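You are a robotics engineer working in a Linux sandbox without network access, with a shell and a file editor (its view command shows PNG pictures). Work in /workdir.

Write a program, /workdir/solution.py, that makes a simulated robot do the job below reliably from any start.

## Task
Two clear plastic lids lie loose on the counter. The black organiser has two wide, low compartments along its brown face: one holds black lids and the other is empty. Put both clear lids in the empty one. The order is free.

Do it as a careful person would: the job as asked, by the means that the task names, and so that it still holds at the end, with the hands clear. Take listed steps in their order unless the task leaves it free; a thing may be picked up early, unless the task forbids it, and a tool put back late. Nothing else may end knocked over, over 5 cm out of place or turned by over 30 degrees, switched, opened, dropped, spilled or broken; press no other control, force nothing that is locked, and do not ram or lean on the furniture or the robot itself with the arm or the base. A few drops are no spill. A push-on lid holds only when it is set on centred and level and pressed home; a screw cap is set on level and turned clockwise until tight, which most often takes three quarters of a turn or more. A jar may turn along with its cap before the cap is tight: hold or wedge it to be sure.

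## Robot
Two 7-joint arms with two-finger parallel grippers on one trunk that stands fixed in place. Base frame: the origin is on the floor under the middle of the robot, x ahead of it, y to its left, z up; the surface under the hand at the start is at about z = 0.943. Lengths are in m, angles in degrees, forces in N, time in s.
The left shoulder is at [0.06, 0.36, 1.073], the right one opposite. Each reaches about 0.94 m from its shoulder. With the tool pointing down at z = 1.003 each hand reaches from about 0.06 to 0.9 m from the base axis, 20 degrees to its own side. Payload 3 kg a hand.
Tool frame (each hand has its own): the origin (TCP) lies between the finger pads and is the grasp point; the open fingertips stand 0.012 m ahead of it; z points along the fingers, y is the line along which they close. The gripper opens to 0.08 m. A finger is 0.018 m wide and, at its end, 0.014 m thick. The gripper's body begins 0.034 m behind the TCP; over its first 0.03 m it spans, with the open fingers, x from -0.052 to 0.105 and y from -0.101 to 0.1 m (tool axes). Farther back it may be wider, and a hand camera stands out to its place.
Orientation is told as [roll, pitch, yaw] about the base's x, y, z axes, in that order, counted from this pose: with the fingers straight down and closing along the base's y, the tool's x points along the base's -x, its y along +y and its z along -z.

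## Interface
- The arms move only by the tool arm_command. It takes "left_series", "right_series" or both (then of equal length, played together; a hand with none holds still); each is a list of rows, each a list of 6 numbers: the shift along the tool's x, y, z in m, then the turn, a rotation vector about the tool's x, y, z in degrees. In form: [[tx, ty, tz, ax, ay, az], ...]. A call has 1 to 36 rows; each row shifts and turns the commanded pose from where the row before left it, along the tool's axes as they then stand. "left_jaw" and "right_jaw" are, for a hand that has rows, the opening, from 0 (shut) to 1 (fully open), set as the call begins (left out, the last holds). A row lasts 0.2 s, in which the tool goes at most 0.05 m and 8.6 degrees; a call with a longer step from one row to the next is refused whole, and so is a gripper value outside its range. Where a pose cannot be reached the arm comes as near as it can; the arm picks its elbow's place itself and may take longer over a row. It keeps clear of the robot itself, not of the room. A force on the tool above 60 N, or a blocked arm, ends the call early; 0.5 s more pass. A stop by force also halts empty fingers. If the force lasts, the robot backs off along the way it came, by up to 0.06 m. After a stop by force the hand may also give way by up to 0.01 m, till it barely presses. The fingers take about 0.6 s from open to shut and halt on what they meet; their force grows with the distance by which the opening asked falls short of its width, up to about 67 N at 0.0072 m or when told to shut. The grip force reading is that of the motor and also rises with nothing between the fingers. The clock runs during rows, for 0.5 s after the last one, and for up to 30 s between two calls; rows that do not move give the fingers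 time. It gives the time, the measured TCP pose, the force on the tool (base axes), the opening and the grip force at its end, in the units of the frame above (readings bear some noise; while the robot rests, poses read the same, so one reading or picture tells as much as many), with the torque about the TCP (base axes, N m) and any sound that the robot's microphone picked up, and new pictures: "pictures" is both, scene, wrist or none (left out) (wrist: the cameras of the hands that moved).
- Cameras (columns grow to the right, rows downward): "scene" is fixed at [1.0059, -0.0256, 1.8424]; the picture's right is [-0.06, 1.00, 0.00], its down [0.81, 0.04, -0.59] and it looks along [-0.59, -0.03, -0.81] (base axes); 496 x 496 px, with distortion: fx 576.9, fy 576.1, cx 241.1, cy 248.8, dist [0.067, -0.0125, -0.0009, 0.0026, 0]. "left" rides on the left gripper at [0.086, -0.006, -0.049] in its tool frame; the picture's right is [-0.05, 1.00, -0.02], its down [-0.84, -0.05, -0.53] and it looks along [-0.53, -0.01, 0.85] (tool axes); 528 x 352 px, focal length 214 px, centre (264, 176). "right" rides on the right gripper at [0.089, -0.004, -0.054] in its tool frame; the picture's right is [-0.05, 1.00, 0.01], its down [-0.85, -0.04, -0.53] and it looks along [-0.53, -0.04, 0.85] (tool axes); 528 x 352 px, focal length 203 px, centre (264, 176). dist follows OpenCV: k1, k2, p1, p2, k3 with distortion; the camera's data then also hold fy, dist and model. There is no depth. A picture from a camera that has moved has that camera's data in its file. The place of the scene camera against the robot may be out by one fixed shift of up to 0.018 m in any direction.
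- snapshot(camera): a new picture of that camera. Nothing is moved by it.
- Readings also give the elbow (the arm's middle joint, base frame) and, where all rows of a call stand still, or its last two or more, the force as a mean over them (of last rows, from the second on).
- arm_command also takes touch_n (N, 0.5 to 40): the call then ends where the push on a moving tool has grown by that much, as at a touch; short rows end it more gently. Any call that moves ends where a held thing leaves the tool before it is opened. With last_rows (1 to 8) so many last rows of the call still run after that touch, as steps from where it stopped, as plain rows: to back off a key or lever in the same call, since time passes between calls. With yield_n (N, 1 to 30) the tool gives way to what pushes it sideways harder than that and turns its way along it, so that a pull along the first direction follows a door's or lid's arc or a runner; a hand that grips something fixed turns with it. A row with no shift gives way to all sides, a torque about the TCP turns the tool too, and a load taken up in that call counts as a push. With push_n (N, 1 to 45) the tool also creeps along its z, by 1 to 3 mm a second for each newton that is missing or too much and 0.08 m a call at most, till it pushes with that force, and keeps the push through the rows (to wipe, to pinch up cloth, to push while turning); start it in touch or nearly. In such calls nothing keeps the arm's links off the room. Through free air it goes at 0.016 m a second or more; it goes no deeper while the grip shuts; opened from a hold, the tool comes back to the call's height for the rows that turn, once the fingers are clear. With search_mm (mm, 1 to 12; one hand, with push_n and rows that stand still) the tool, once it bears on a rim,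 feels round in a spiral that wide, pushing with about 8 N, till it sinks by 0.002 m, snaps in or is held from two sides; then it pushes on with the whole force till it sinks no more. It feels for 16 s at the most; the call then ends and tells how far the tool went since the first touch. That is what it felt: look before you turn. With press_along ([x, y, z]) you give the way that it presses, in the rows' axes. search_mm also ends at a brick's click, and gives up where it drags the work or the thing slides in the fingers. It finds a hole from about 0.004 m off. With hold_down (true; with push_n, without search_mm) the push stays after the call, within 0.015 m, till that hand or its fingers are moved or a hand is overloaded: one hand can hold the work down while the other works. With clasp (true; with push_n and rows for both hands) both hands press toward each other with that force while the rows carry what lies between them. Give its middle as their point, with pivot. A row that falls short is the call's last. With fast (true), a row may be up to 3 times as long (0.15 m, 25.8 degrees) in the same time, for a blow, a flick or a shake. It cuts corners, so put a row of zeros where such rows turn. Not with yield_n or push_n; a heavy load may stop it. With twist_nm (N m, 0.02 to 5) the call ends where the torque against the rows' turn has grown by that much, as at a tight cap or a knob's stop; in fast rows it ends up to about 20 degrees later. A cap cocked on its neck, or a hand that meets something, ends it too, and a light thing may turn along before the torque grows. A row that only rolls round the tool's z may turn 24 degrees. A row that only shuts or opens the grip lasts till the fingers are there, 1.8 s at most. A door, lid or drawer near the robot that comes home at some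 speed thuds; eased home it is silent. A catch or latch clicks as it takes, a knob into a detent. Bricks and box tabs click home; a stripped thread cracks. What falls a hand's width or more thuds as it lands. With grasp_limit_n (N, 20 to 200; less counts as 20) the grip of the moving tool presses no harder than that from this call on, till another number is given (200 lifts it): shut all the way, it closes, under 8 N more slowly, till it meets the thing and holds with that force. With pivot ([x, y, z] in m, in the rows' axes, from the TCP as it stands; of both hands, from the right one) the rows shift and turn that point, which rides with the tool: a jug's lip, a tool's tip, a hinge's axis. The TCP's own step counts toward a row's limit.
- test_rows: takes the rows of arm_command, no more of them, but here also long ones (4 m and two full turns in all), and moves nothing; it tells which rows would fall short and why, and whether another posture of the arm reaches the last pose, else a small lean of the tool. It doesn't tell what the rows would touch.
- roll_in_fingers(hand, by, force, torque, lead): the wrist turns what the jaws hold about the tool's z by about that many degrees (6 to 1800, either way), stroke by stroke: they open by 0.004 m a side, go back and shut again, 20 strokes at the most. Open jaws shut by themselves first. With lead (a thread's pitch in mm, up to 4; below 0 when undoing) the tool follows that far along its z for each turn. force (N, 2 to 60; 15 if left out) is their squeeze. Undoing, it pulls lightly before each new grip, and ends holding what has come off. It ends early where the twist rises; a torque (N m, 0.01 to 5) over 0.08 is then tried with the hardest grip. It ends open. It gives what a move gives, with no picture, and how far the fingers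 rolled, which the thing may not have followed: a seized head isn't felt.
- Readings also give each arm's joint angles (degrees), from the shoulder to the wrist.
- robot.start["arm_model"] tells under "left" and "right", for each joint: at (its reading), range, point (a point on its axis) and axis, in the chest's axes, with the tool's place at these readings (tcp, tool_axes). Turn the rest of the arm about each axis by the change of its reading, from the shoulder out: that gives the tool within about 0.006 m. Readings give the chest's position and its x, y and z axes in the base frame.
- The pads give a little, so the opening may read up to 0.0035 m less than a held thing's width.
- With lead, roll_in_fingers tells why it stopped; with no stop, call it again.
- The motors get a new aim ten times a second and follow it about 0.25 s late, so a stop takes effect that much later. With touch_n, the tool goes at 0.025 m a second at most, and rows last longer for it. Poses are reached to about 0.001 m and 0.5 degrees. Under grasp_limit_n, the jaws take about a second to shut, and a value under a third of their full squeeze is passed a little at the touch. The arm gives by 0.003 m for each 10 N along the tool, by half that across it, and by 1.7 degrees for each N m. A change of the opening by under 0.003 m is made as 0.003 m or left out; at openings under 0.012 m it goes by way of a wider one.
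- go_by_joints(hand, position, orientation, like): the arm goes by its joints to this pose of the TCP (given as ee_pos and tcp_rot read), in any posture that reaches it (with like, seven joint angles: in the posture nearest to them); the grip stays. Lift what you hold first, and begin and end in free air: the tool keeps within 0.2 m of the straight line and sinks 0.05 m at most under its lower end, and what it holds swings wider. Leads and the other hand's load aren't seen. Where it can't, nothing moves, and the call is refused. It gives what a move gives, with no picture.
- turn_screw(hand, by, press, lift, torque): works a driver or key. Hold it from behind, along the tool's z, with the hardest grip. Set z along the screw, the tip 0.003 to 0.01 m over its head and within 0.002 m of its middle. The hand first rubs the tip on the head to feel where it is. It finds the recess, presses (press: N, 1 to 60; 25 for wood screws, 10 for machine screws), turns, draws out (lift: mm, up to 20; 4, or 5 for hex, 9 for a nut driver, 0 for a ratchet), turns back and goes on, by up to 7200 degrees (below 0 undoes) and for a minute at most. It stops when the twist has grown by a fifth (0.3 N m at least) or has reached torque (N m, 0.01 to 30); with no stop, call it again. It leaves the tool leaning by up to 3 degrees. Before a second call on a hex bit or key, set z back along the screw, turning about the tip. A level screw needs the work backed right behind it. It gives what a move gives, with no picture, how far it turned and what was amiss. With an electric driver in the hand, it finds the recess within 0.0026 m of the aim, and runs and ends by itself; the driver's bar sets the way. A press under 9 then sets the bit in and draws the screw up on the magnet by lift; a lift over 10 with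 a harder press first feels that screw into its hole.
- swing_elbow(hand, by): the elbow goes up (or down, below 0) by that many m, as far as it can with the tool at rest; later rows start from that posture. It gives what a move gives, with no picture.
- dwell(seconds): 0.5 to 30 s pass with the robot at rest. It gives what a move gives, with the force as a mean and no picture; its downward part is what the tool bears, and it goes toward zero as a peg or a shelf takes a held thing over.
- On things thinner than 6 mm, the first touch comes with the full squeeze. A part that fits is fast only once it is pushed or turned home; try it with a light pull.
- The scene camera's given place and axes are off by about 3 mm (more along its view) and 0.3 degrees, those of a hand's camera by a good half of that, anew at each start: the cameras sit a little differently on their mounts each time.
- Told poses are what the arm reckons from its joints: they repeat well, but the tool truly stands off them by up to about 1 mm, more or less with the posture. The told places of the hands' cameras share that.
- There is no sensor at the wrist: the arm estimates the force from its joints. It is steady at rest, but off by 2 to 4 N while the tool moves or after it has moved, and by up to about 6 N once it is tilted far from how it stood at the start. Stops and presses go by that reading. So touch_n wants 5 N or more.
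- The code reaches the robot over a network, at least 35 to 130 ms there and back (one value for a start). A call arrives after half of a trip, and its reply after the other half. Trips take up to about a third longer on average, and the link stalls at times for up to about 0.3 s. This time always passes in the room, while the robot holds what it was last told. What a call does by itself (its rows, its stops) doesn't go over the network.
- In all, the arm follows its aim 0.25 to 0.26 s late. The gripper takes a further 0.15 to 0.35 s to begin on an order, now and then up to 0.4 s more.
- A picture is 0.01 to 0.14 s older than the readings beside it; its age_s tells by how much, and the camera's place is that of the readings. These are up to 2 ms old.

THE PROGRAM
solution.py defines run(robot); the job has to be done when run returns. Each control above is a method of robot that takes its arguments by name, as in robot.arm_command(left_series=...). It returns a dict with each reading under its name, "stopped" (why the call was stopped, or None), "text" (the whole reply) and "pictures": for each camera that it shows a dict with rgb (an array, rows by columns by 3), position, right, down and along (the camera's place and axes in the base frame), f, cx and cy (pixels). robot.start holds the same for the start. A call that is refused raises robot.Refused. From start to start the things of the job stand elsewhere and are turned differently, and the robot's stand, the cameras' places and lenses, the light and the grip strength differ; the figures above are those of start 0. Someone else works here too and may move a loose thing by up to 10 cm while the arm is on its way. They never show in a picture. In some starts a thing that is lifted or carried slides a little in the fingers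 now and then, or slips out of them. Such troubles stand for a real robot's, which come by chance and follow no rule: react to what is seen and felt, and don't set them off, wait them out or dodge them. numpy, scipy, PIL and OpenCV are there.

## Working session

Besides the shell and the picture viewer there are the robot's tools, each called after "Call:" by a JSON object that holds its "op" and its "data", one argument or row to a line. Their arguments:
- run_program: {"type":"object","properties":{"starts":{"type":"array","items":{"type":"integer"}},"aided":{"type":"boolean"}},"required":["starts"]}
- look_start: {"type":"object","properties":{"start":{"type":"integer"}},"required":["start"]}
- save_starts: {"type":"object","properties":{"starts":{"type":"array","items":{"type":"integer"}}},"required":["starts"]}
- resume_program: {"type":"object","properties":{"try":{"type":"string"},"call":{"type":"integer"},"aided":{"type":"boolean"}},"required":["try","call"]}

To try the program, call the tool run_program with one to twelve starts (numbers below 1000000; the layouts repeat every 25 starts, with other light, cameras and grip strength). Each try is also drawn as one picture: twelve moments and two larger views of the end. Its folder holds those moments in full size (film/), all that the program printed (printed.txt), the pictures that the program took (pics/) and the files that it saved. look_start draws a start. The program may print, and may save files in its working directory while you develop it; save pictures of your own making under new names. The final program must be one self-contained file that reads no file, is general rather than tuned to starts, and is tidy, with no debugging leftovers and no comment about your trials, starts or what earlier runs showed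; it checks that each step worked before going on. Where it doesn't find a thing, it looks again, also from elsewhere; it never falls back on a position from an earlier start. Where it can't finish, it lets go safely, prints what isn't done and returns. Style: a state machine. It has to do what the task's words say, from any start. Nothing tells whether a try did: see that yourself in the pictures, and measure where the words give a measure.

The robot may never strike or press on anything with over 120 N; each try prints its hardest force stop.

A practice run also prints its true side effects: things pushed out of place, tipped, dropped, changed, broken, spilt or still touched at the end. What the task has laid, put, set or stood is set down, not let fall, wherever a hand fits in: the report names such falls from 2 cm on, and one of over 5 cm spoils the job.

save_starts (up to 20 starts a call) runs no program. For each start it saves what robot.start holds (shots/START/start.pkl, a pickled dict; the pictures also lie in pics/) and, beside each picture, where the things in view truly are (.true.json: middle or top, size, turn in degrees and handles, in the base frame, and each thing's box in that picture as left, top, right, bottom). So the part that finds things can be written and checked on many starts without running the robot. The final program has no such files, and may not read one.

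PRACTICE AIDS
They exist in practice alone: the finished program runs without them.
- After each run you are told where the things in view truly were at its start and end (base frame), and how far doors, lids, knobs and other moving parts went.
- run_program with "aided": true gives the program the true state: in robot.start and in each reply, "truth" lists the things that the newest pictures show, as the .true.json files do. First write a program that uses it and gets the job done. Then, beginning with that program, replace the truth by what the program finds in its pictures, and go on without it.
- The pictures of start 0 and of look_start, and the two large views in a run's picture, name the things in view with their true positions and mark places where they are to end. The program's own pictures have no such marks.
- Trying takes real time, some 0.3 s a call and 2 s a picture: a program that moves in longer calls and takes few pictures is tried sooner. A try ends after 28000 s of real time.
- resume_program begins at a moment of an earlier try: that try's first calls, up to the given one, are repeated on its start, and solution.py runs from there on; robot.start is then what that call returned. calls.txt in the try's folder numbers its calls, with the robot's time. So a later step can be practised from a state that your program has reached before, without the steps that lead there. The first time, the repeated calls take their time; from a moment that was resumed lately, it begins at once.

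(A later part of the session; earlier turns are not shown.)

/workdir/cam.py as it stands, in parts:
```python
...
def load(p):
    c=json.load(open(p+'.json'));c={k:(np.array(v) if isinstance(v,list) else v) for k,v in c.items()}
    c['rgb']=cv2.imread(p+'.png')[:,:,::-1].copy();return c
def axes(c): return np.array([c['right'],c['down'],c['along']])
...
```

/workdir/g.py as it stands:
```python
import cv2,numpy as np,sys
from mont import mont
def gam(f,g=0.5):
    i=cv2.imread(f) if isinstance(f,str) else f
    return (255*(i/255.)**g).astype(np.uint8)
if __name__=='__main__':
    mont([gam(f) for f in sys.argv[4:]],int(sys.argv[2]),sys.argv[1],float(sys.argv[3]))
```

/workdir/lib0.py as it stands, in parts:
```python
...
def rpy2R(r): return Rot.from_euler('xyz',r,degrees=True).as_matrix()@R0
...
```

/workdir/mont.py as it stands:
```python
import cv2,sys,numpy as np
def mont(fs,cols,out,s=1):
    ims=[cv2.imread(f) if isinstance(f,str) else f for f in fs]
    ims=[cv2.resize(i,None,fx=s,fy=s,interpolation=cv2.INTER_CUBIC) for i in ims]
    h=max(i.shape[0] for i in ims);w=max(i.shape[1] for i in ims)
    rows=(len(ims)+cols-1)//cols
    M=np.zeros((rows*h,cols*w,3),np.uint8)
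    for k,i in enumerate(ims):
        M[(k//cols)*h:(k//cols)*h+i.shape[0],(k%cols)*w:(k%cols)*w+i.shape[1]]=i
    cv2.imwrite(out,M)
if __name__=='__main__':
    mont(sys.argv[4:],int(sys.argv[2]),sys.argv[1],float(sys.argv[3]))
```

Call:
{"op": "run_program", "data": {
  "starts": [50,51,52,53,54,55,56,57,58,59,60,61],
  "aided": true
}}

```text
start 50: the program ran to its end; ended at 65 s after 30 calls; force stops 0; side effects: none; picture: runs/011_start50/film.png
truly, at the start (base frame, m): clear lid middle [0.563, -0.234, 0.952], turned -61.0 degrees; organiser front left bay top [0.733, -0.016, 0.947], turned -99.0 degrees; clear lid middle [0.571, 0.155, 0.952], turned 103.0 degrees; black lid middle [0.698, -0.155, 1.035], turned -122.0 degrees; black lid middle [0.698, -0.155, 1.027], turned 92.0 degrees; black lid middle [0.698, -0.155, 1.019], turned -9.0 degrees; paper cup middle [0.835, -0.176, 1.114], turned -17.0 degrees; black lid middle [0.698, -0.155, 1.011], turned 137.0 degrees; black lid middle [0.698, -0.154, 1.003], turned -32.0 degrees; black lid middle [0.698, -0.154, 0.995], turned 2.0 degrees; black lid middle [0.698, -0.154, 0.987], turned 81.0 degrees; clear plastic cup middle [0.502, -0.564, 0.995], turned -129.0 degrees; black lid middle [0.698, -0.154, 0.979], turned -88.0 degrees; black lid middle [0.698, -0.154, 0.971], turned -144.0 degrees
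truly, at the end (base frame, m): clear lid middle [0.563, -0.234, 0.952], turned -61.0 degrees; organiser front left bay top [0.733, -0.016, 0.947], turned -99.0 degrees; clear lid middle [0.571, 0.155, 0.952], turned 103.0 degrees; clear plastic cup middle [0.502, -0.564, 0.995], turned -129.0 degrees; clear plastic cup middle [0.392, -0.66, 0.995], turned -14.0 degrees
truly, parts that move: top counter chest drawer slides from 0 (shut) to 475 (open) mm: 0 at the start, 0 to 0 on the way, 0 at the end; second counter chest drawer slides from 0 (shut) to 475 (open) mm: 0 at the start, 0 to 0 on the way, 0 at the end
left edge [0.3127, 0.0804, 0.9426] [-0.3, 0.2, 0.8] stopped in row 17 (left hand): the force on the tool changed by as much as was asked; the commanded pose now lies on the row's line, as far along as the tool got
left z 0.0123 [1.9, -0.7, 1.1]
right edge [0.2942, -0.0795, 0.9428] [-2.5, 0.3, 0.2] stopped in row 15 (right hand): the force on the tool changed by as much as was asked; the commanded pose now lies on the row's line, as far along as the tool got
right z 0.0115 [-0.6, 0.2, 0.5]

start 51: the program ran to its end; ended at 77 s after 33 calls; force stops 0; side effects: none; picture: runs/011_start51/film.png
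truly, at the start (base frame, m): clear lid middle [0.488, -0.219, 0.955], turned -150.0 degrees; organiser front left bay top [0.904, -0.013, 0.949], turned -88.0 degrees; clear lid middle [0.555, -0.068, 0.955], turned -176.0 degrees
truly, at the end (base frame, m): clear lid middle [0.488, -0.219, 0.955], turned -150.0 degrees; organiser front left bay top [0.904, -0.013, 0.949], turned -88.0 degrees; clear lid middle [0.555, -0.068, 0.955], turned -176.0 degrees; clear plastic cup middle [0.455, -0.691, 0.998], turned -21.0 degrees; clear plastic cup middle [0.612, -0.595, 0.998], turned -132.0 degrees
truly, parts that move: top counter chest drawer slides from 0 (shut) to 475 (open) mm: 0 at the start, 0 to 0 on the way, 0 at the end; second counter chest drawer slides from 0 (shut) to 475 (open) mm: 0 at the start, 0 to 0 on the way, 0 at the end
left edge [0.3139, 0.0815, 0.9438] [-2.7, -0.1, 0.7] stopped in row 17 (left hand): the force on the tool changed by as much as was asked; the commanded pose now lies on the row's line, as far along as the tool got
left z 0.013 [-0.9, 0.4, 1.1]
right edge [0.3063, -0.0813, 0.9446] [1.0, 0.5, 1.2] stopped in row 16 (right hand): the force on the tool changed by as much as was asked; the commanded pose now lies on the row's line, as far along as the tool got
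right z 0.0131 [0.5, 0.7, 1.2]

start 52: the program ran to its end; ended at 73 s after 33 calls; force stops 0; side effects: none; picture: runs/011_start52/film.png
truly, at the start (base frame, m): clear lid middle [0.558, -0.168, 0.951], turned -172.0 degrees; organiser front left bay top [0.762, 0.025, 0.945], turned -95.0 degrees; clear lid middle [0.557, 0.119, 0.951], turned 57.0 degrees; black lid middle [0.738, -0.117, 1.034], turned -117.0 degrees; black lid middle [0.738, -0.116, 1.026], turned 97.0 degrees; black lid middle [0.738, -0.116, 1.018], turned -4.0 degrees; black lid middle [0.738, -0.116, 1.01], turned 142.0 degrees; black lid middle [0.738, -0.116, 1.002], turned -27.0 degrees
truly, at the end (base frame, m): clear lid middle [0.558, -0.168, 0.951], turned -172.0 degrees; organiser front left bay top [0.762, 0.025, 0.945], turned -95.0 degrees; clear lid middle [0.557, 0.119, 0.951], turned 57.0 degrees; clear plastic cup middle [0.565, -0.525, 0.994], turned -106.0 degrees; clear plastic cup middle [0.437, -0.644, 0.994], turned -39.0 degrees
truly, parts that move: top counter chest drawer slides from 0 (shut) to 475 (open) mm: 0 at the start, 0 to 0 on the way, 0 at the end; second counter chest drawer slides from 0 (shut) to 475 (open) mm: 0 at the start, 0 to 0 on the way, 0 at the end
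left edge [0.3376, 0.0802, 0.941] [-0.4, -0.6, -1.5] stopped in row 20 (left hand): the force on the tool changed by as much as was asked; the commanded pose now lies on the row's line, as far along as the tool got
left z 0.013 [-0.4, 1.0, 0.8]
right edge [0.3295, -0.0811, 0.941] [-1.1, 1.4, 0.2] stopped in row 19 (right hand): the force on the tool changed by as much as was asked; the commanded pose now lies on the row's line, as far along as the tool got
right z 0.013 [1.3, -0.2, 2.8]

start 53: the program ran to its end; ended at 77 s after 33 calls; force stops 0; side effects: none; picture: runs/011_start53/film.png
truly, at the start (base frame, m): clear lid middle [0.648, -0.084, 0.957], turned 88.0 degrees; organiser front left bay top [0.87, 0.189, 0.951], turned -81.0 degrees; clear lid middle [0.588, 0.107, 0.957], turned -29.0 degrees
truly, at the end (base frame, m): clear lid middle [0.648, -0.084, 0.957], turned 88.0 degrees; organiser front left bay top [0.87, 0.189, 0.951], turned -81.0 degrees; clear lid middle [0.588, 0.107, 0.957], turned -29.0 degrees; clear plastic cup middle [0.586, -0.466, 1.0], turned -43.0 degrees; clear plastic cup middle [0.479, -0.617, 1.0], turned -63.0 degrees
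truly, parts that move: top counter chest drawer slides from 0 (shut) to 475 (open) mm: 0 at the start, 0 to 0 on the way, 0 at the end; second counter chest drawer slides from 0 (shut) to 475 (open) mm: 0 at the start, 0 to 0 on the way, 0 at the end
left edge [0.3292, 0.0804, 0.9472] [-0.7, 0.4, -0.8] stopped in row 19 (left hand): the force on the tool changed by as much as was asked; the commanded pose now lies on the row's line, as far along as the tool got
left z 0.0129 [1.3, 0.5, -0.1]
right edge [0.3297, -0.0807, 0.9462] [0.0, -1.6, 0.9] stopped in row 19 (right hand): the force on the tool changed by as much as was asked; the commanded pose now lies on the row's line, as far along as the tool got
right z 0.0125 [1.0, 1.4, 2.8]

start 54: the program ran to its end; ended at 79 s after 33 calls; force stops 0; side effects: none; picture: runs/011_start54/film.png
truly, at the start (base frame, m): clear lid middle [0.638, -0.023, 0.946], turned -123.0 degrees; organiser front left bay top [0.878, 0.122, 0.94], turned -85.0 degrees; clear lid middle [0.655, 0.116, 0.946], turned -60.0 degrees
truly, at the end (base frame, m): clear lid middle [0.638, -0.023, 0.946], turned -123.0 degrees; organiser front left bay top [0.878, 0.122, 0.94], turned -85.0 degrees; clear lid middle [0.655, 0.116, 0.946], turned -60.0 degrees; clear plastic cup middle [0.523, -0.642, 0.989], turned 7.0 degrees; clear plastic cup middle [0.668, -0.543, 0.989], turned -98.0 degrees
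truly, parts that move: top counter chest drawer slides from 0 (shut) to 475 (open) mm: 0 at the start, 0 to 0 on the way, 0 at the end; second counter chest drawer slides from 0 (shut) to 475 (open) mm: 0 at the start, 0 to 0 on the way, 0 at the end
left edge [0.3456, 0.0803, 0.9373] [-1.6, -1.3, -0.8] stopped in row 21 (left hand): the force on the tool changed by as much as was asked; the commanded pose now lies on the row's line, as far along as the tool got
left z 0.0123 [1.7, -0.9, 0.9]
right edge [0.3417, -0.0794, 0.9377] [-2.5, 0.4, 0.9] stopped in row 21 (right hand): the force on the tool changed by as much as was asked; the commanded pose now lies on the row's line, as far along as the tool got
right z 0.0124 [-1.9, -1.2, 1.6]

start 55: the program ran to its end; ended at 69 s after 30 calls; force stops 0; side effects: none; picture: runs/011_start55/film.png
truly, at the start (base frame, m): clear lid middle [0.527, -0.186, 0.954], turned -31.0 degrees; organiser front left bay top [0.692, -0.029, 0.948], turned -92.0 degrees; clear lid middle [0.38, 0.078, 0.954], turned -90.0 degrees; black lid middle [0.674, -0.172, 1.037], turned -115.0 degrees; black lid middle [0.674, -0.172, 1.029], turned 99.0 degrees; black lid middle [0.674, -0.171, 1.021], turned -2.0 degrees
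truly, at the end (base frame, m): clear lid middle [0.527, -0.186, 0.954], turned -31.0 degrees; organiser front left bay top [0.692, -0.029, 0.948], turned -92.0 degrees; clear lid middle [0.477, 0.07, 0.954], turned -89.0 degrees; clear plastic cup middle [0.48, -0.634, 0.997], turned -71.0 degrees; clear plastic cup middle [0.583, -0.564, 0.997], turned -80.0 degrees
truly, parts that move: top counter chest drawer slides from 0 (shut) to 475 (open) mm: 0 at the start, 0 to 0 on the way, 0 at the end; second counter chest drawer slides from 0 (shut) to 475 (open) mm: 0 at the start, 0 to 0 on the way, 0 at the end
left edge [0.3271, 0.0807, 0.9449] [-1.0, -0.3, 1.2] stopped in row 19 (left hand): the force on the tool changed by as much as was asked; the commanded pose now lies on the row's line, as far along as the tool got
left z 0.0127 [-1.1, -0.4, 1.9]
right edge [0.3118, -0.0806, 0.9447] [-2.4, 0.5, 0.7] stopped in row 17 (right hand): the force on the tool changed by as much as was asked; the commanded pose now lies on the row's line, as far along as the tool got
right z 0.0128 [-1.2, 0.4, 1.2]

start 56: the program ran to its end; ended at 74 s after 33 calls; force stops 0; side effects: none; picture: runs/011_start56/film.png
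truly, at the start (base frame, m): clear lid middle [0.553, -0.22, 0.95], turned 52.0 degrees; organiser front left bay top [0.873, 0.114, 0.944], turned -105.0 degrees; clear lid middle [0.562, 0.147, 0.95], turned 83.0 degrees
truly, at the end (base frame, m): clear lid middle [0.553, -0.22, 0.95], turned 52.0 degrees; organiser front left bay top [0.873, 0.114, 0.944], turned -105.0 degrees; clear lid middle [0.562, 0.147, 0.95], turned 83.0 degrees; clear plastic cup middle [0.503, -0.547, 0.993], turned 17.0 degrees; lid middle [0.65, -0.704, 1.15], turned -46.0 degrees; clear plastic cup middle [0.669, -0.424, 0.993], turned -105.0 degrees
truly, parts that move: top counter chest drawer slides from 0 (shut) to 475 (open) mm: 0 at the start, 0 to 0 on the way, 0 at the end; second counter chest drawer slides from 0 (shut) to 475 (open) mm: 0 at the start, 0 to 0 on the way, 0 at the end
left edge [0.3189, 0.0805, 0.9411] [-1.2, 0.6, 0.7] stopped in row 18 (left hand): the force on the tool changed by as much as was asked; the commanded pose now lies on the row's line, as far along as the tool got
left z 0.0131 [-1.9, 0.0, 0.5]
right edge [0.3286, -0.0803, 0.9407] [-1.9, 0.1, 0.1] stopped in row 19 (right hand): the force on the tool changed by as much as was asked; the commanded pose now lies on the row's line, as far along as the tool got
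right z 0.0127 [-0.4, -0.5, 0.2]

start 57: the program ran to its end; ended at 67 s after 30 calls; force stops 0; side effects: none; picture: runs/011_start57/film.png
truly, at the start (base frame, m): clear lid middle [0.505, -0.051, 0.947], turned -23.0 degrees; organiser front left bay top [0.671, 0.092, 0.941], turned -80.0 degrees; clear lid middle [0.508, 0.309, 0.947], turned -131.0 degrees; black lid middle [0.685, -0.051, 1.03], turned -102.0 degrees; black lid middle [0.685, -0.051, 1.022], turned 111.0 degrees; black lid middle [0.684, -0.051, 1.014], turned 10.0 degrees; black lid middle [0.684, -0.051, 1.006], turned 157.0 degrees; black lid middle [0.684, -0.05, 0.998], turned -12.0 degrees; black lid middle [0.684, -0.05, 0.99], turned 21.0 degrees; black lid middle [0.684, -0.05, 0.982], turned 100.0 degrees; black lid middle [0.684, -0.05, 0.974], turned -69.0 degrees; paper cup middle [0.82, -0.025, 1.108], turned 2.0 degrees; black lid middle [0.684, -0.05, 0.966], turned -125.0 degrees; black lid middle [0.684, -0.05, 0.958], turned -1.0 degrees; black lid middle [0.684, -0.05, 0.95], turned -102.0 degrees; paper cup middle [0.801, 0.078, 1.108], turned -177.0 degrees
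truly, at the end (base frame, m): clear lid middle [0.505, -0.051, 0.947], turned -23.0 degrees; organiser front left bay top [0.671, 0.092, 0.941], turned -80.0 degrees; clear lid middle [0.508, 0.309, 0.947], turned -131.0 degrees; clear plastic cup middle [0.552, -0.561, 0.99], turned -41.0 degrees; paper cup middle [0.584, 0.625, 0.983], turned -39.0 degrees; clear plastic cup middle [0.695, -0.416, 0.99], turned -47.0 degrees
truly, parts that move: top counter chest drawer slides from 0 (shut) to 475 (open) mm: 0 at the start, 0 to 0 on the way, 0 at the end; second counter chest drawer slides from 0 (shut) to 475 (open) mm: 0 at the start, 0 to 0 on the way, 0 at the end
left edge [0.2931, 0.0802, 0.9371] [-1.7, 0.4, 0.6] stopped in row 14 (left hand): the force on the tool changed by as much as was asked; the commanded pose now lies on the row's line, as far along as the tool got
left z 0.0124 [-0.2, -0.9, 0.9]
right edge [0.3095, -0.081, 0.9362] [-2.7, 0.2, 0.8] stopped in row 17 (right hand): the force on the tool changed by as much as was asked; the commanded pose now lies on the row's line, as far along as the tool got
right z 0.012 [-0.6, 0.6, 0.1]

start 58: the program ran to its end; ended at 72 s after 33 calls; force stops 0; side effects: none; picture: runs/011_start58/film.png
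truly, at the start (base frame, m): clear lid middle [0.559, -0.036, 0.943], turned -68.0 degrees; organiser front left bay top [0.821, 0.2, 0.938], turned -90.0 degrees; clear lid middle [0.647, 0.149, 0.943], turned -40.0 degrees; paper cup middle [0.573, 0.546, 0.98], turned -123.0 degrees
truly, at the end (base frame, m): clear lid middle [0.559, -0.036, 0.943], turned -68.0 degrees; organiser front left bay top [0.821, 0.2, 0.938], turned -90.0 degrees; clear lid middle [0.647, 0.149, 0.943], turned -40.0 degrees; paper cup middle [0.573, 0.546, 0.98], turned -123.0 degrees; clear plastic cup middle [0.507, -0.666, 0.987], turned -55.0 degrees; clear plastic cup middle [0.676, -0.498, 0.987], turned -85.0 degrees
truly, parts that move: top counter chest drawer slides from 0 (shut) to 475 (open) mm: 0 at the start, 0 to 0 on the way, 0 at the end; second counter chest drawer slides from 0 (shut) to 475 (open) mm: 0 at the start, 0 to 0 on the way, 0 at the end
left edge [0.2679, 0.082, 0.9348] [0.6, -0.1, 1.4] stopped in row 11 (left hand): the force on the tool changed by as much as was asked; the commanded pose now lies on the row's line, as far along as the tool got
left z 0.0124 [3.2, 0.9, 2.0]
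right edge [0.2838, -0.0821, 0.9333] [-2.4, -0.6, 0.4] stopped in row 13 (right hand): the force on the tool changed by as much as was asked; the commanded pose now lies on the row's line, as far along as the tool got
right z 0.0122 [0.6, -1.3, 2.3]

start 59: the program ran to its end; ended at 73 s after 33 calls; force stops 0; side effects: none; picture: runs/011_start59/film.png
truly, at the start (base frame, m): clear lid middle [0.621, 0.143, 0.941], turned 1.0 degrees; organiser front left bay top [0.855, 0.127, 0.936], turned -108.0 degrees; clear lid middle [0.623, 0.261, 0.941], turned -162.0 degrees; black lid middle [0.799, -0.006, 1.024], turned -131.0 degrees; black lid middle [0.799, -0.006, 1.016], turned 83.0 degrees
truly, at the end (base frame, m): clear lid middle [0.621, 0.143, 0.941], turned 1.0 degrees; organiser front left bay top [0.855, 0.127, 0.936], turned -108.0 degrees; clear lid middle [0.623, 0.261, 0.941], turned -162.0 degrees; clear plastic cup middle [0.478, -0.54, 0.984], turned -57.0 degrees; clear plastic cup middle [0.578, -0.486, 0.984], turned -64.0 degrees; clear plastic cup middle [0.655, -0.573, 0.984], turned -40.0 degrees; lid middle [0.645, -0.723, 1.142], turned -89.0 degrees; water bottle middle [0.645, -0.723, 1.038], turned -89.0 degrees
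truly, parts that move: top counter chest drawer slides from 0 (shut) to 475 (open) mm: 0 at the start, 0 to 0 on the way, 0 at the end; second counter chest drawer slides from 0 (shut) to 475 (open) mm: 0 at the start, 0 to 0 on the way, 0 at the end
left edge [0.2879, 0.0803, 0.9317] [0.6, -0.6, 0.1] stopped in row 14 (left hand): the force on the tool changed by as much as was asked; the commanded pose now lies on the row's line, as far along as the tool got
left z 0.0121 [0.4, -0.9, -0.5]
right edge [0.292, -0.0835, 0.9296] [-0.3, 1.0, 0.0] stopped in row 14 (right hand): the force on the tool changed by as much as was asked; the commanded pose now lies on the row's line, as far along as the tool got
right z 0.0123 [1.4, 0.3, 1.4]

start 60: the program ran to its end; ended at 69 s after 33 calls; force stops 0; side effects: none; picture: runs/011_start60/film.png
truly, at the start (base frame, m): clear lid middle [0.568, -0.024, 0.947], turned 136.0 degrees; organiser front left bay top [0.733, 0.075, 0.941], turned -73.0 degrees; clear lid middle [0.46, 0.256, 0.947], turned 81.0 degrees; black lid middle [0.765, -0.065, 1.03], turned -95.0 degrees; black lid middle [0.765, -0.065, 1.022], turned 119.0 degrees; black lid middle [0.765, -0.065, 1.014], turned 18.0 degrees; black lid middle [0.765, -0.064, 1.006], turned 164.0 degrees; black lid middle [0.765, -0.064, 0.998], turned -5.0 degrees; black lid middle [0.765, -0.064, 0.99], turned 29.0 degrees; black lid middle [0.765, -0.064, 0.982], turned 107.0 degrees; black lid middle [0.765, -0.064, 0.974], turned -61.0 degrees
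truly, at the end (base frame, m): clear lid middle [0.568, -0.024, 0.947], turned 136.0 degrees; organiser front left bay top [0.733, 0.075, 0.941], turned -73.0 degrees; clear lid middle [0.46, 0.256, 0.947], turned 81.0 degrees; clear plastic cup middle [0.474, -0.591, 0.99], turned -56.0 degrees; clear plastic cup middle [0.6, -0.423, 0.99], turned -90.0 degrees; paper cup middle [0.51, 0.618, 0.984], turned -125.0 degrees
truly, parts that move: top counter chest drawer slides from 0 (shut) to 475 (open) mm: 0 at the start, 0 to 0 on the way, 0 at the end; second counter chest drawer slides from 0 (shut) to 475 (open) mm: 0 at the start, 0 to 0 on the way, 0 at the end
left edge [0.2473, 0.0807, 0.9361] [-0.7, -0.4, -0.4] stopped in row 8 (left hand): the force on the tool changed by as much as was asked; the commanded pose now lies on the row's line, as far along as the tool got
left z 0.0127 [0.6, -0.2, 1.2]
right edge [0.2638, -0.0795, 0.9373] [-2.5, -1.4, 0.6] stopped in row 11 (right hand): the force on the tool changed by as much as was asked; the commanded pose now lies on the row's line, as far along as the tool got
right z 0.0127 [-1.7, -0.1, -0.3]

start 61: the program ran to its end; ended at 79 s after 33 calls; force stops 0; side effects: none; picture: runs/011_start61/film.png
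truly, at the start (base frame, m): clear lid middle [0.568, 0.02, 0.944], turned -81.0 degrees; organiser front left bay top [0.908, 0.043, 0.939], turned -115.0 degrees; clear lid middle [0.767, 0.191, 0.944], turned -58.0 degrees
truly, at the end (base frame, m): clear lid middle [0.568, 0.02, 0.944], turned -81.0 degrees; organiser front left bay top [0.908, 0.043, 0.939], turned -115.0 degrees; clear lid middle [0.767, 0.191, 0.944], turned -58.0 degrees; clear plastic cup middle [0.522, -0.582, 0.988], turned -152.0 degrees; clear plastic cup middle [0.45, -0.696, 0.988], turned -33.0 degrees
truly, parts that move: top counter chest drawer slides from 0 (shut) to 475 (open) mm: 0 at the start, 0 to 0 on the way, 0 at the end; second counter chest drawer slides from 0 (shut) to 475 (open) mm: 0 at the start, 0 to 0 on the way, 0 at the end
left edge [0.3492, 0.0814, 0.9349] [-1.5, -0.1, 1.6] stopped in row 21 (left hand): the force on the tool changed by as much as was asked; the commanded pose now lies on the row's line, as far along as the tool got
left z 0.0124 [-1.2, 0.0, 2.8]
right edge [0.3346, -0.0801, 0.9359] [-1.7, -0.8, 1.1] stopped in row 20 (right hand): the force on the tool changed by as much as was asked; the commanded pose now lies on the row's line, as far along as the tool got
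right z 0.0126 [0.9, -0.4, 1.3]
```

```bash
cd /workdir && sed -i "s/;print(h,'edge'.*;x=a.p\[0\]/;x=a.p[0]/; s/;print(h,'z'.*//" solution.py && grep -n "keep('edge'\|keep('z'" solution.py
```

```text
88:        r=a.go([.45,y,Z],D,step=.008,touch_n=8);keep('edge',r);x=a.p[0]
93:        a.go([x+.06,y,Z+.05],D);r=a.go([x+.06,y,Z],D,step=.004,touch_n=7);keep('z',r)
```

Call:
{"op": "run_program", "data": {
  "starts": [62,63,64,65,66,67,68,69,70,71,73,74],
  "aided": true
}}

```text
start 62: the program ran to its end; ended at 72 s after 30 calls; force stops 0; side effects: none; picture: runs/012_start62/film.png
truly, at the start (base frame, m): clear lid middle [0.63, -0.21, 0.955], turned 34.0 degrees; organiser front left bay top [0.848, -0.062, 0.95], turned -82.0 degrees; clear lid middle [0.701, -0.053, 0.955], turned 170.0 degrees
truly, at the end (base frame, m): clear lid middle [0.63, -0.21, 0.955], turned 34.0 degrees; organiser front left bay top [0.848, -0.062, 0.95], turned -82.0 degrees; clear lid middle [0.701, -0.053, 0.955], turned 170.0 degrees; clear plastic cup middle [0.653, -0.574, 0.998], turned -139.0 degrees; clear plastic cup middle [0.569, -0.676, 0.998], turned 10.0 degrees
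truly, parts that move: top counter chest drawer slides from 0 (shut) to 475 (open) mm: 0 at the start, 0 to 0 on the way, 0 at the end; second counter chest drawer slides from 0 (shut) to 475 (open) mm: 0 at the start, 0 to 0 on the way, 0 at the end

start 63: the program ran to its end; ended at 67 s after 33 calls; force stops 0; side effects: none; picture: runs/012_start63/film.png
truly, at the start (base frame, m): clear lid middle [0.335, -0.129, 0.944], turned -88.0 degrees; organiser front left bay top [0.642, 0.024, 0.938], turned -94.0 degrees; clear lid middle [0.327, 0.135, 0.944], turned -100.0 degrees; black lid middle [0.621, -0.119, 1.027], turned -116.0 degrees; black lid middle [0.621, -0.118, 1.019], turned 98.0 degrees; black lid middle [0.621, -0.118, 1.011], turned -4.0 degrees; black lid middle [0.621, -0.118, 1.003], turned 143.0 degrees; paper cup middle [0.758, -0.126, 1.105], turned -12.0 degrees; black lid middle [0.621, -0.118, 0.995], turned -26.0 degrees; black lid middle [0.621, -0.117, 0.987], turned 8.0 degrees; black lid middle [0.621, -0.117, 0.979], turned 86.0 degrees; paper cup middle [0.765, -0.021, 1.105], turned 169.0 degrees
truly, at the end (base frame, m): clear lid middle [0.335, -0.129, 0.944], turned -88.0 degrees; organiser front left bay top [0.642, 0.024, 0.938], turned -94.0 degrees; clear lid middle [0.327, 0.135, 0.944], turned -100.0 degrees; clear plastic cup middle [0.452, -0.588, 0.987], turned 5.0 degrees; clear plastic cup middle [0.551, -0.503, 0.987], turned -62.0 degrees; lid middle [0.623, -0.765, 1.144], turned -88.0 degrees
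truly, parts that move: top counter chest drawer slides from 0 (shut) to 475 (open) mm: 0 at the start, 0 to 0 on the way, 0 at the end; second counter chest drawer slides from 0 (shut) to 475 (open) mm: 0 at the start, 0 to 0 on the way, 0 at the end

start 64: the program ran to its end; ended at 71 s after 30 calls; force stops 0; side effects: none; picture: runs/012_start64/film.png
truly, at the start (base frame, m): clear lid middle [0.624, -0.011, 0.952], turned -5.0 degrees; organiser front left bay top [0.834, -0.079, 0.947], turned -81.0 degrees; clear lid middle [0.694, 0.205, 0.952], turned -102.0 degrees
truly, at the end (base frame, m): clear lid middle [0.624, -0.011, 0.952], turned -5.0 degrees; clear lid middle [0.694, 0.205, 0.952], turned -102.0 degrees; clear plastic cup middle [0.582, -0.55, 0.995], turned -58.0 degrees; clear plastic cup middle [0.461, -0.675, 0.995], turned -64.0 degrees
truly, parts that move: top counter chest drawer slides from 0 (shut) to 475 (open) mm: 0 at the start, 0 to 0 on the way, 0 at the end; second counter chest drawer slides from 0 (shut) to 475 (open) mm: 0 at the start, 0 to 0 on the way, 0 at the end

start 65: the program ran to its end; ended at 76 s after 33 calls; force stops 0; side effects: none; picture: runs/012_start65/film.png
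truly, at the start (base frame, m): clear lid middle [0.671, 0.001, 0.95], turned 10.0 degrees; organiser front left bay top [0.862, 0.163, 0.944], turned -78.0 degrees; clear lid middle [0.565, 0.226, 0.95], turned -59.0 degrees; paper cup middle [0.652, 0.511, 0.986], turned -42.0 degrees
truly, at the end (base frame, m): clear lid middle [0.671, 0.001, 0.95], turned 10.0 degrees; clear lid middle [0.565, 0.226, 0.95], turned -59.0 degrees; clear plastic cup middle [0.605, -0.491, 0.993], turned -41.0 degrees; clear plastic cup middle [0.532, -0.617, 0.993], turned -10.0 degrees; paper cup middle [0.652, 0.511, 0.986], turned -42.0 degrees
truly, parts that move: top counter chest drawer slides from 0 (shut) to 475 (open) mm: 0 at the start, 0 to 0 on the way, 0 at the end; second counter chest drawer slides from 0 (shut) to 475 (open) mm: 0 at the start, 0 to 0 on the way, 0 at the end

start 66: the program ran to its end; ended at 66 s after 30 calls; force stops 0; side effects: none; picture: runs/012_start66/film.png
truly, at the start (base frame, m): clear lid middle [0.611, -0.369, 0.946], turned 57.0 degrees; organiser front left bay top [0.839, -0.117, 0.94], turned -105.0 degrees; clear lid middle [0.632, 0.113, 0.946], turned 119.0 degrees
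truly, at the end (base frame, m): clear lid middle [0.611, -0.369, 0.946], turned 57.0 degrees; organiser front left bay top [0.839, -0.117, 0.94], turned -105.0 degrees; clear lid middle [0.632, 0.113, 0.946], turned 119.0 degrees; clear plastic cup middle [0.605, -0.534, 0.989], turned -49.0 degrees; clear plastic cup middle [0.477, -0.696, 0.989], turned -56.0 degrees
truly, parts that move: top counter chest drawer slides from 0 (shut) to 475 (open) mm: 0 at the start, 0 to 0 on the way, 0 at the end; second counter chest drawer slides from 0 (shut) to 475 (open) mm: 0 at the start, 0 to 0 on the way, 0 at the end

start 67: the program ran to its end; ended at 73 s after 30 calls; force stops 0; side effects: none; picture: runs/012_start67/film.png
truly, at the start (base frame, m): clear lid middle [0.646, -0.269, 0.941], turned -46.0 degrees; organiser front left bay top [0.881, -0.02, 0.935], turned -72.0 degrees; clear lid middle [0.69, 0.159, 0.941], turned 134.0 degrees
truly, at the end (base frame, m): clear lid middle [0.646, -0.269, 0.941], turned -46.0 degrees; organiser front left bay top [0.881, -0.02, 0.935], turned -72.0 degrees; clear lid middle [0.69, 0.159, 0.941], turned 134.0 degrees; clear plastic cup middle [0.531, -0.633, 0.984], turned -37.0 degrees; clear plastic cup middle [0.662, -0.443, 0.984], turned -146.0 degrees
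truly, parts that move: top counter chest drawer slides from 0 (shut) to 475 (open) mm: 0 at the start, 0 to 0 on the way, 0 at the end; second counter chest drawer slides from 0 (shut) to 475 (open) mm: 0 at the start, 0 to 0 on the way, 0 at the end

start 68: the program ran to its end; ended at 73 s after 30 calls; force stops 0; side effects: none; picture: runs/012_start68/film.png
truly, at the start (base frame, m): clear lid middle [0.629, -0.226, 0.954], turned -59.0 degrees; organiser front left bay top [0.94, -0.054, 0.948], turned -110.0 degrees; clear lid middle [0.778, -0.036, 0.954], turned 53.0 degrees
truly, at the end (base frame, m): clear lid middle [0.629, -0.226, 0.954], turned -59.0 degrees; organiser front left bay top [0.94, -0.054, 0.948], turned -110.0 degrees; clear lid middle [0.778, -0.036, 0.954], turned 53.0 degrees; clear plastic cup middle [0.6, -0.589, 0.997], turned -75.0 degrees; clear plastic cup middle [0.472, -0.718, 0.997], turned 2.0 degrees
truly, parts that move: top counter chest drawer slides from 0 (shut) to 475 (open) mm: 0 at the start, 0 to 0 on the way, 0 at the end; second counter chest drawer slides from 0 (shut) to 475 (open) mm: 0 at the start, 0 to 0 on the way, 0 at the end

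start 69: the program ran to its end; ended at 63 s after 30 calls; force stops 0; side effects: none; picture: runs/012_start69/film.png
truly, at the start (base frame, m): clear lid middle [0.585, 0.003, 0.958], turned 63.0 degrees; organiser front left bay top [0.809, 0.213, 0.953], turned -105.0 degrees; clear lid middle [0.558, 0.292, 0.958], turned -46.0 degrees
truly, at the end (base frame, m): clear lid middle [0.585, 0.003, 0.958], turned 63.0 degrees; clear lid middle [0.558, 0.292, 0.958], turned -46.0 degrees; clear plastic cup middle [0.482, -0.609, 1.002], turned 6.0 degrees; paper cup middle [0.557, 0.588, 0.995], turned -97.0 degrees; clear plastic cup middle [0.631, -0.475, 1.002], turned -125.0 degrees; clear plastic cup middle [0.602, -0.587, 1.002], turned -107.0 degrees; lid middle [0.628, -0.743, 1.159], turned -88.0 degrees
truly, parts that move: top counter chest drawer slides from 0 (shut) to 475 (open) mm: 0 at the start, 0 to 0 on the way, 0 at the end; second counter chest drawer slides from 0 (shut) to 475 (open) mm: 0 at the start, 0 to 0 on the way, 0 at the end

start 70: the program ran to its end; ended at 69 s after 30 calls; force stops 0; side effects: none; picture: runs/012_start70/film.png
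truly, at the start (base frame, m): clear lid middle [0.509, 0.029, 0.943], turned -144.0 degrees; organiser front left bay top [0.644, 0.085, 0.938], turned -79.0 degrees; clear lid middle [0.343, 0.186, 0.943], turned -75.0 degrees; black lid middle [0.659, -0.058, 1.026], turned -102.0 degrees; black lid middle [0.659, -0.058, 1.018], turned 112.0 degrees; black lid middle [0.659, -0.057, 1.01], turned 11.0 degrees; black lid middle [0.659, -0.057, 1.002], turned 157.0 degrees; black lid middle [0.659, -0.057, 0.994], turned -12.0 degrees; paper cup middle [0.795, -0.031, 1.105], turned 3.0 degrees; black lid middle [0.659, -0.057, 0.986], turned 22.0 degrees; black lid middle [0.659, -0.057, 0.978], turned 101.0 degrees
truly, at the end (base frame, m): clear lid middle [0.509, 0.029, 0.943], turned -144.0 degrees; organiser front left bay top [0.644, 0.085, 0.938], turned -79.0 degrees; clear lid middle [0.343, 0.186, 0.943], turned -75.0 degrees; clear plastic cup middle [0.55, -0.577, 0.986], turned -27.0 degrees; clear plastic cup middle [0.639, -0.438, 0.986], turned -91.0 degrees; lid middle [0.674, -0.7, 1.144], turned -86.0 degrees
truly, parts that move: top counter chest drawer slides from 0 (shut) to 475 (open) mm: 0 at the start, 0 to 0 on the way, 0 at the end; second counter chest drawer slides from 0 (shut) to 475 (open) mm: 0 at the start, 0 to 0 on the way, 0 at the end

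start 71: the program ran to its end; ended at 68 s after 30 calls; force stops 0; side effects: none; picture: runs/012_start71/film.png
truly, at the start (base frame, m): clear lid middle [0.666, -0.193, 0.946], turned -157.0 degrees; organiser front left bay top [0.818, -0.089, 0.94], turned -69.0 degrees; clear lid middle [0.622, -0.032, 0.946], turned -78.0 degrees
truly, at the end (base frame, m): clear lid middle [0.666, -0.193, 0.946], turned -157.0 degrees; organiser front left bay top [0.818, -0.089, 0.94], turned -69.0 degrees; clear lid middle [0.622, -0.032, 0.946], turned -78.0 degrees; clear plastic cup middle [0.595, -0.493, 0.989], turned -71.0 degrees; clear plastic cup middle [0.536, -0.649, 0.989], turned -15.0 degrees
truly, parts that move: top counter chest drawer slides from 0 (shut) to 475 (open) mm: 0 at the start, 0 to 0 on the way, 0 at the end; second counter chest drawer slides from 0 (shut) to 475 (open) mm: 0 at the start, 0 to 0 on the way, 0 at the end

start 73: the program ran to its end; ended at 70 s after 33 calls; force stops 0; side effects: none; picture: runs/012_start73/film.png
truly, at the start (base frame, m): clear lid middle [0.591, -0.273, 0.944], turned 43.0 degrees; organiser front left bay top [0.854, -0.076, 0.938], turned -108.0 degrees; clear lid middle [0.611, 0.088, 0.944], turned 154.0 degrees
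truly, at the end (base frame, m): clear lid middle [0.591, -0.273, 0.944], turned 43.0 degrees; organiser front left bay top [0.854, -0.076, 0.938], turned -108.0 degrees; clear lid middle [0.611, 0.088, 0.944], turned 154.0 degrees; clear plastic cup middle [0.41, -0.591, 0.987], turned -69.0 degrees; clear plastic cup middle [0.578, -0.577, 0.987], turned -104.0 degrees
truly, parts that move: top counter chest drawer slides from 0 (shut) to 475 (open) mm: 0 at the start, 0 to 0 on the way, 0 at the end; second counter chest drawer slides from 0 (shut) to 475 (open) mm: 0 at the start, 0 to 0 on the way, 0 at the end

start 74: the program ran to its end; ended at 78 s after 33 calls; force stops 0; side effects: none; picture: runs/012_start74/film.png
truly, at the start (base frame, m): clear lid middle [0.763, 0.194, 0.951], turned 124.0 degrees; organiser front left bay top [0.935, 0.151, 0.945], turned -99.0 degrees; clear lid middle [0.663, 0.339, 0.951], turned 86.0 degrees
truly, at the end (base frame, m): clear lid middle [0.763, 0.194, 0.951], turned 124.0 degrees; organiser front left bay top [0.935, 0.151, 0.945], turned -99.0 degrees; clear lid middle [0.663, 0.339, 0.951], turned 86.0 degrees; clear plastic cup middle [0.549, -0.489, 0.994], turned -25.0 degrees
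truly, parts that move: top counter chest drawer slides from 0 (shut) to 475 (open) mm: 0 at the start, 0 to 0 on the way, 0 at the end; second counter chest drawer slides from 0 (shut) to 475 (open) mm: 0 at the start, 0 to 0 on the way, 0 at the end
```

```bash
cd /workdir && cat > ds.py <<'E'
import pickle,glob,numpy as np,cv2
from lib0 import Rz
from g import gam
from mont import mont
np.set_printoptions(suppress=True,precision=4,linewidth=200)
STARTS=[s for s in range(50,75) if s!=72]
def get(s):
    L=pickle.load(open(sorted(glob.glob(f'runs/*_start{s}/log.pkl'))[-1],'rb'))
    b=[t for t in L[0][1]['truth'] if 'bay' in t['name']][0];O=np.array(b['top'])-[0,0,.004]
    return L,O,b['yaw']+90
def lids(r): return [np.array(t['centre']) for t in r['truth'] if t['name']=='clear lid']
def bgr(p,g=.7): return gam(p['rgb'][:,:,::-1].copy(),g)
E
cat > t2.py <<'E'
from ds import *
ims=[]
for s in (66,53,68):
    L,O,yaw=get(s)
    ims+=[bgr(L[1][1]['pictures']['right']),bgr(L[2][1]['pictures']['right'])]+[bgr(r['pictures']['left']) for t,r in L if t=='org']
mont(ims,3,'v/a.jpg',.95)
E
python3 t2.py
```

```text
(no output)
```

View /workdir/v/a.jpg

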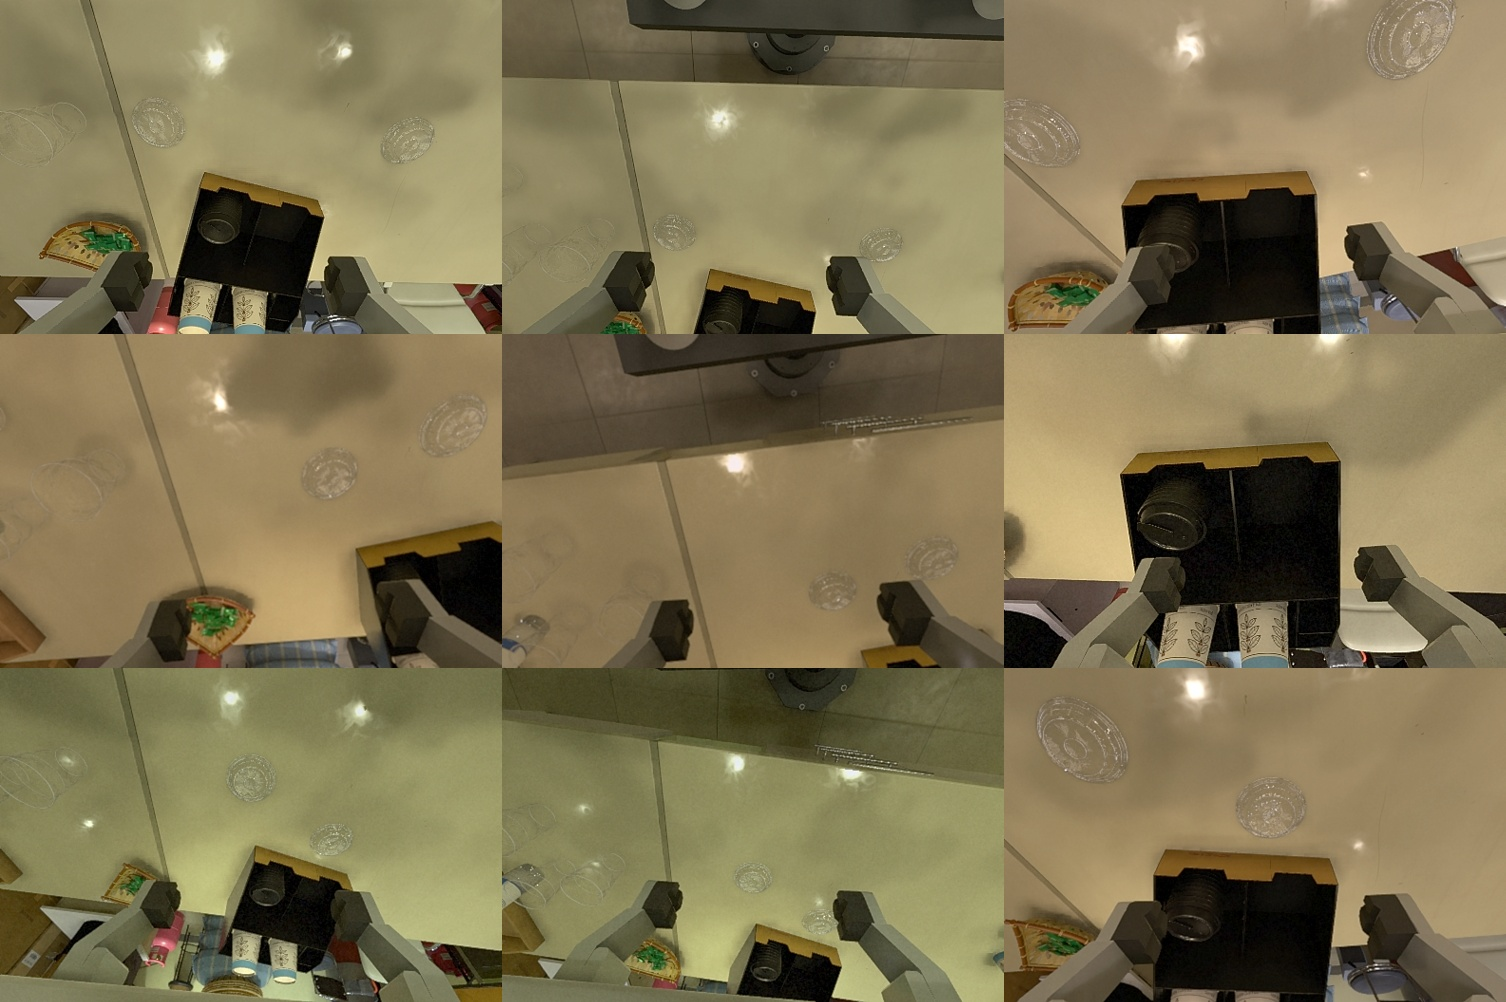

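```bash
cd /workdir && cat > vis0.py <<'E'
import cv2, numpy as np
from functools import cached_property
from lib0 import rpy2R
UP=np.array([0,0,1.])
class View:
    def __init__(self, reply, hand):
        pic=reply['pictures'][hand]
        self.origin=np.array(pic['position']);self.axes=np.array([pic['right'],pic['down'],pic['along']])
        self.f=pic['f'];self.centre=np.array([pic['cx'],pic['cy']])-.5
        self.rgb=np.asarray(pic['rgb'],np.float32)
        self.tcp=np.array(reply[hand+'_ee_pos']);self.rot=rpy2R(reply[hand+'_tcp_rot'])
        w=reply[hand+'_grip_width']/2
        self.clear=np.ones(self.rgb.shape[:2],np.float32)
        for s in(1,-1):
            c=np.array([[x,s*(w+y),z] for x in(-.012,.012) for y,z in((-.002,.014),(.017,.014),(-.002,-.04),(.033,-.04))])
            cv2.fillConvexPoly(self.clear,cv2.convexHull(self.project(self.tcp+c@self.rot.T).astype(np.int32)),0)
    def project(self,P):
        q=(P-self.origin)@self.axes.T
        return (self.f*q[...,:2]/np.maximum(q[...,2:],.005)+self.centre).astype(np.float32)
    def sample(self,img,px):
        return cv2.remap(img,px,None,cv2.INTER_LINEAR)
    def ridges(self,sig=1.0,wts=(.2,.3,.5),k=3):
        g=cv2.GaussianBlur(self.rgb@np.float32(wts),(0,0),sig)
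        a=cv2.Sobel(g,-1,0,2,ksize=1)-cv2.Sobel(g,-1,2,0,ksize=1);b=-cv2.Sobel(g,-1,1,1,ksize=3)/2
        m=np.hypot(a,b)
        return np.dstack([a,b])*(self.clear/np.hypot(m,k*np.median(m)))[...,None]
    @cached_property
    def ridge(self): return self.ridges()
    def lines(self,P,T):
        px=self.project(P);t=self.project(P+T*1e-3)-px;t/=np.linalg.norm(t,axis=-1,keepdims=True)+1e-9
        r=self.sample(self.ridge,px)
        return r[...,0]*(t[...,1]**2-t[...,0]**2)-2*r[...,1]*t[...,0]*t[...,1]
def rings(rs,n=60):
    a=np.arange(n)*2*np.pi/n;c,s=np.cos(a),np.sin(a)
    return np.concatenate([np.c_[r*c,r*s,a*0+z] for r,z in rs]),np.concatenate([np.c_[-s,c,a*0] for _ in rs])
E
cat > t2.py <<'E'
from ds import *
from vis0 import *
P,T=rings([(.0485,.001),(.0445,.006),(.032,.019),(.0115,.019)])
g=np.arange(-.006,.0061,.0005);G=np.array([[x,y,z] for x in g for y in g for z in(-.004,-.002,0,.002,.004)])
rr=np.arange(.005,.054,.00025);zz=np.arange(-.004,.025,.0005)
PP,TT=rings([(r,z) for z in zz for r in rr],120);PP=PP.reshape(-1,120,3);TT=TT.reshape(-1,120,3)
acc={'low':[],'over':[]}
for s in STARTS:
    L,O,yaw=get(s);out=[];prev=None
    for t,r in L:
        if t in acc and t!=prev:
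            h=list(r['pictures'])[0];v=View(r,h);c=min(lids(r),key=lambda c:np.linalg.norm(c-v.tcp));c[2]=O[2]
            sc=v.lines(c+G[:,None]+P,T).mean(1);i=sc.argmax();out.append(f'{t[0]}{h[0]} {sc[i]:.2f} {(G[i]*1e3).round(1)}')
            acc[t].append(v.lines(c+G[i]+PP,TT).mean(1).reshape(len(zz),-1))
        prev=t
    if s<60:print(s,*out)
ims=[]
for t in acc:
    m=np.mean(acc[t],0);from scipy.ndimage import maximum_filter
    for i,j in np.argwhere((m==maximum_filter(m,5))&(m>.08)): print(t,rr[j].round(4),zz[i].round(4),m[i,j].round(2))
    ims.append(cv2.applyColorMap(cv2.resize(np.clip(128+m[::-1]*200,0,255).astype(np.uint8),None,fx=4,fy=6),cv2.COLORMAP_JET))
mont(ims,1,'v/a.jpg')
E
time python3 t2.py
```

```text
50 ol 0.49 [ 4.  3. -2.] ll 0.52 [3.5 3.  0. ] or 0.61 [ 0.5  0.5 -4. ]
51 ol 0.51 [2.  3.5 0. ] ll 0.43 [ 5.  3. -2.] or 0.59 [ 1.5 -1.5 -2. ] lr 0.54 [ 1.5 -1.5 -2. ]
52 ol 0.51 [ 3.5 -0.5 -4. ] ll 0.55 [ 2.5 -0.5 -2. ] or 0.68 [-1.  1. -2.] lr 0.60 [-1.5  1.   0. ]
53 ol 0.51 [ 1.  2. -2.] ll 0.46 [ 1.5  2.  -2. ] or 0.62 [ 0.  1. -2.] lr 0.54 [ 0.   0.5 -2. ]
54 ol 0.57 [ 0.   2.5 -2. ] ll 0.66 [-0.5  2.   0. ] or 0.60 [-1. -3. -2.] lr 0.49 [-0.5 -2.5 -2. ]
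55 ol 0.42 [ 3.5  2.  -4. ] ll 0.59 [ 2.5  2.  -2. ] or 0.62 [ 2.5 -2.  -2. ]
56 ol 0.46 [ 1. -3. -2.] ll 0.44 [ 0.5 -3.   0. ] or 0.43 [-0.5 -0.5  0. ] lr 0.46 [ 0.  -0.5  0. ]
57 ol 0.45 [ 1.  -1.5 -2. ] or 0.39 [ 1.   1.5 -4. ] lr 0.61 [ 0.  2. -2.]
58 ol 0.47 [ 5.  1. -4.] ll 0.17 [0.  0.5 2. ] or 0.65 [ 2.5 -2.5 -4. ] lr 0.58 [ 2.  -2.5 -2. ]
59 ol 0.35 [ 1.5  1.5 -4. ] ll 0.44 [ 2.  1. -2.] or 0.63 [ 0.5 -1.  -2. ] lr 0.57 [ 0. -1. -2.]
low 0.052 -0.004 0.1
low 0.049 0.001 0.44
low 0.0538 0.003 0.08
low 0.0058 0.0045 0.13
low 0.047 0.0045 0.23
low 0.0443 0.0065 0.48
low 0.0523 0.0065 0.11
low 0.0078 0.0095 0.1
low 0.0503 0.0105 0.09
low 0.0398 0.012 0.39
low 0.0098 0.014 0.14
low 0.0133 0.015 0.12
low 0.0368 0.0175 0.13
low 0.0113 0.0185 0.71
low 0.0318 0.019 0.62
low 0.0153 0.0205 0.08
low 0.0133 0.0235 0.08
over 0.027 -0.0025 0.1
over 0.0485 -0.0005 0.36
over 0.0538 0.0035 0.17
over 0.0388 0.006 0.2
over 0.0445 0.007 0.55
over 0.009 0.011 0.18
over 0.0398 0.014 0.3
over 0.051 0.0165 0.09
over 0.0458 0.017 0.13
over 0.0113 0.0185 0.53
over 0.0318 0.0195 0.74
over 0.016 0.0225 0.12
over 0.047 0.0235 0.1
over 0.0418 0.0245 0.12
real	0m18.427s
user	0m16.720s
sys	0m2.321s
```

View /workdir/v/a.jpg

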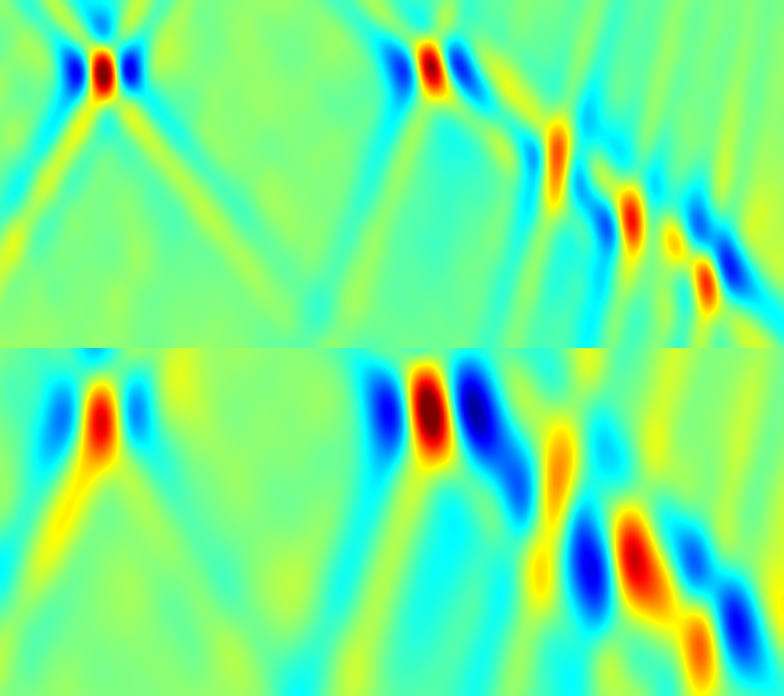

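```bash
cd /workdir && cat > t2.py <<'E'
from ds import *
from vis0 import *
ims=[]
for s,tag,h in((66,'near','right'),(66,'edgeview','right'),(51,'near','left'),(54,'edgeview','left')):
    L,O,yaw=get(s);r=[r for t,r in L if t==tag and h in r['pictures']][0];v=View(r,h);w=r[h+'_grip_width']/2
    x0,x1=(90,440) if tag=='near' else (190,340);k=4
    i=cv2.resize(bgr(r['pictures'][h],.5)[255:352,x0:x1],None,fx=k,fy=k,interpolation=cv2.INTER_CUBIC)
    for sg in(1,-1):
      for p in [[x,sg*(w+y),z] for x in(-.009,.009) for y in(0,.014) for z in(.012,-.012)]:
        q=(v.project(v.tcp+v.rot@p)-[x0,255]+.5)*k;cv2.circle(i,(int(q[0]),int(q[1])),2,(0,0,255) if p[0]>0 else (255,0,0),-1)
    ims.append(i)
mont([ims[0],ims[2],np.hstack([ims[1],ims[3]])],1,'v/a.jpg')
E
python3 t2.py
```

```text
(no output)
```

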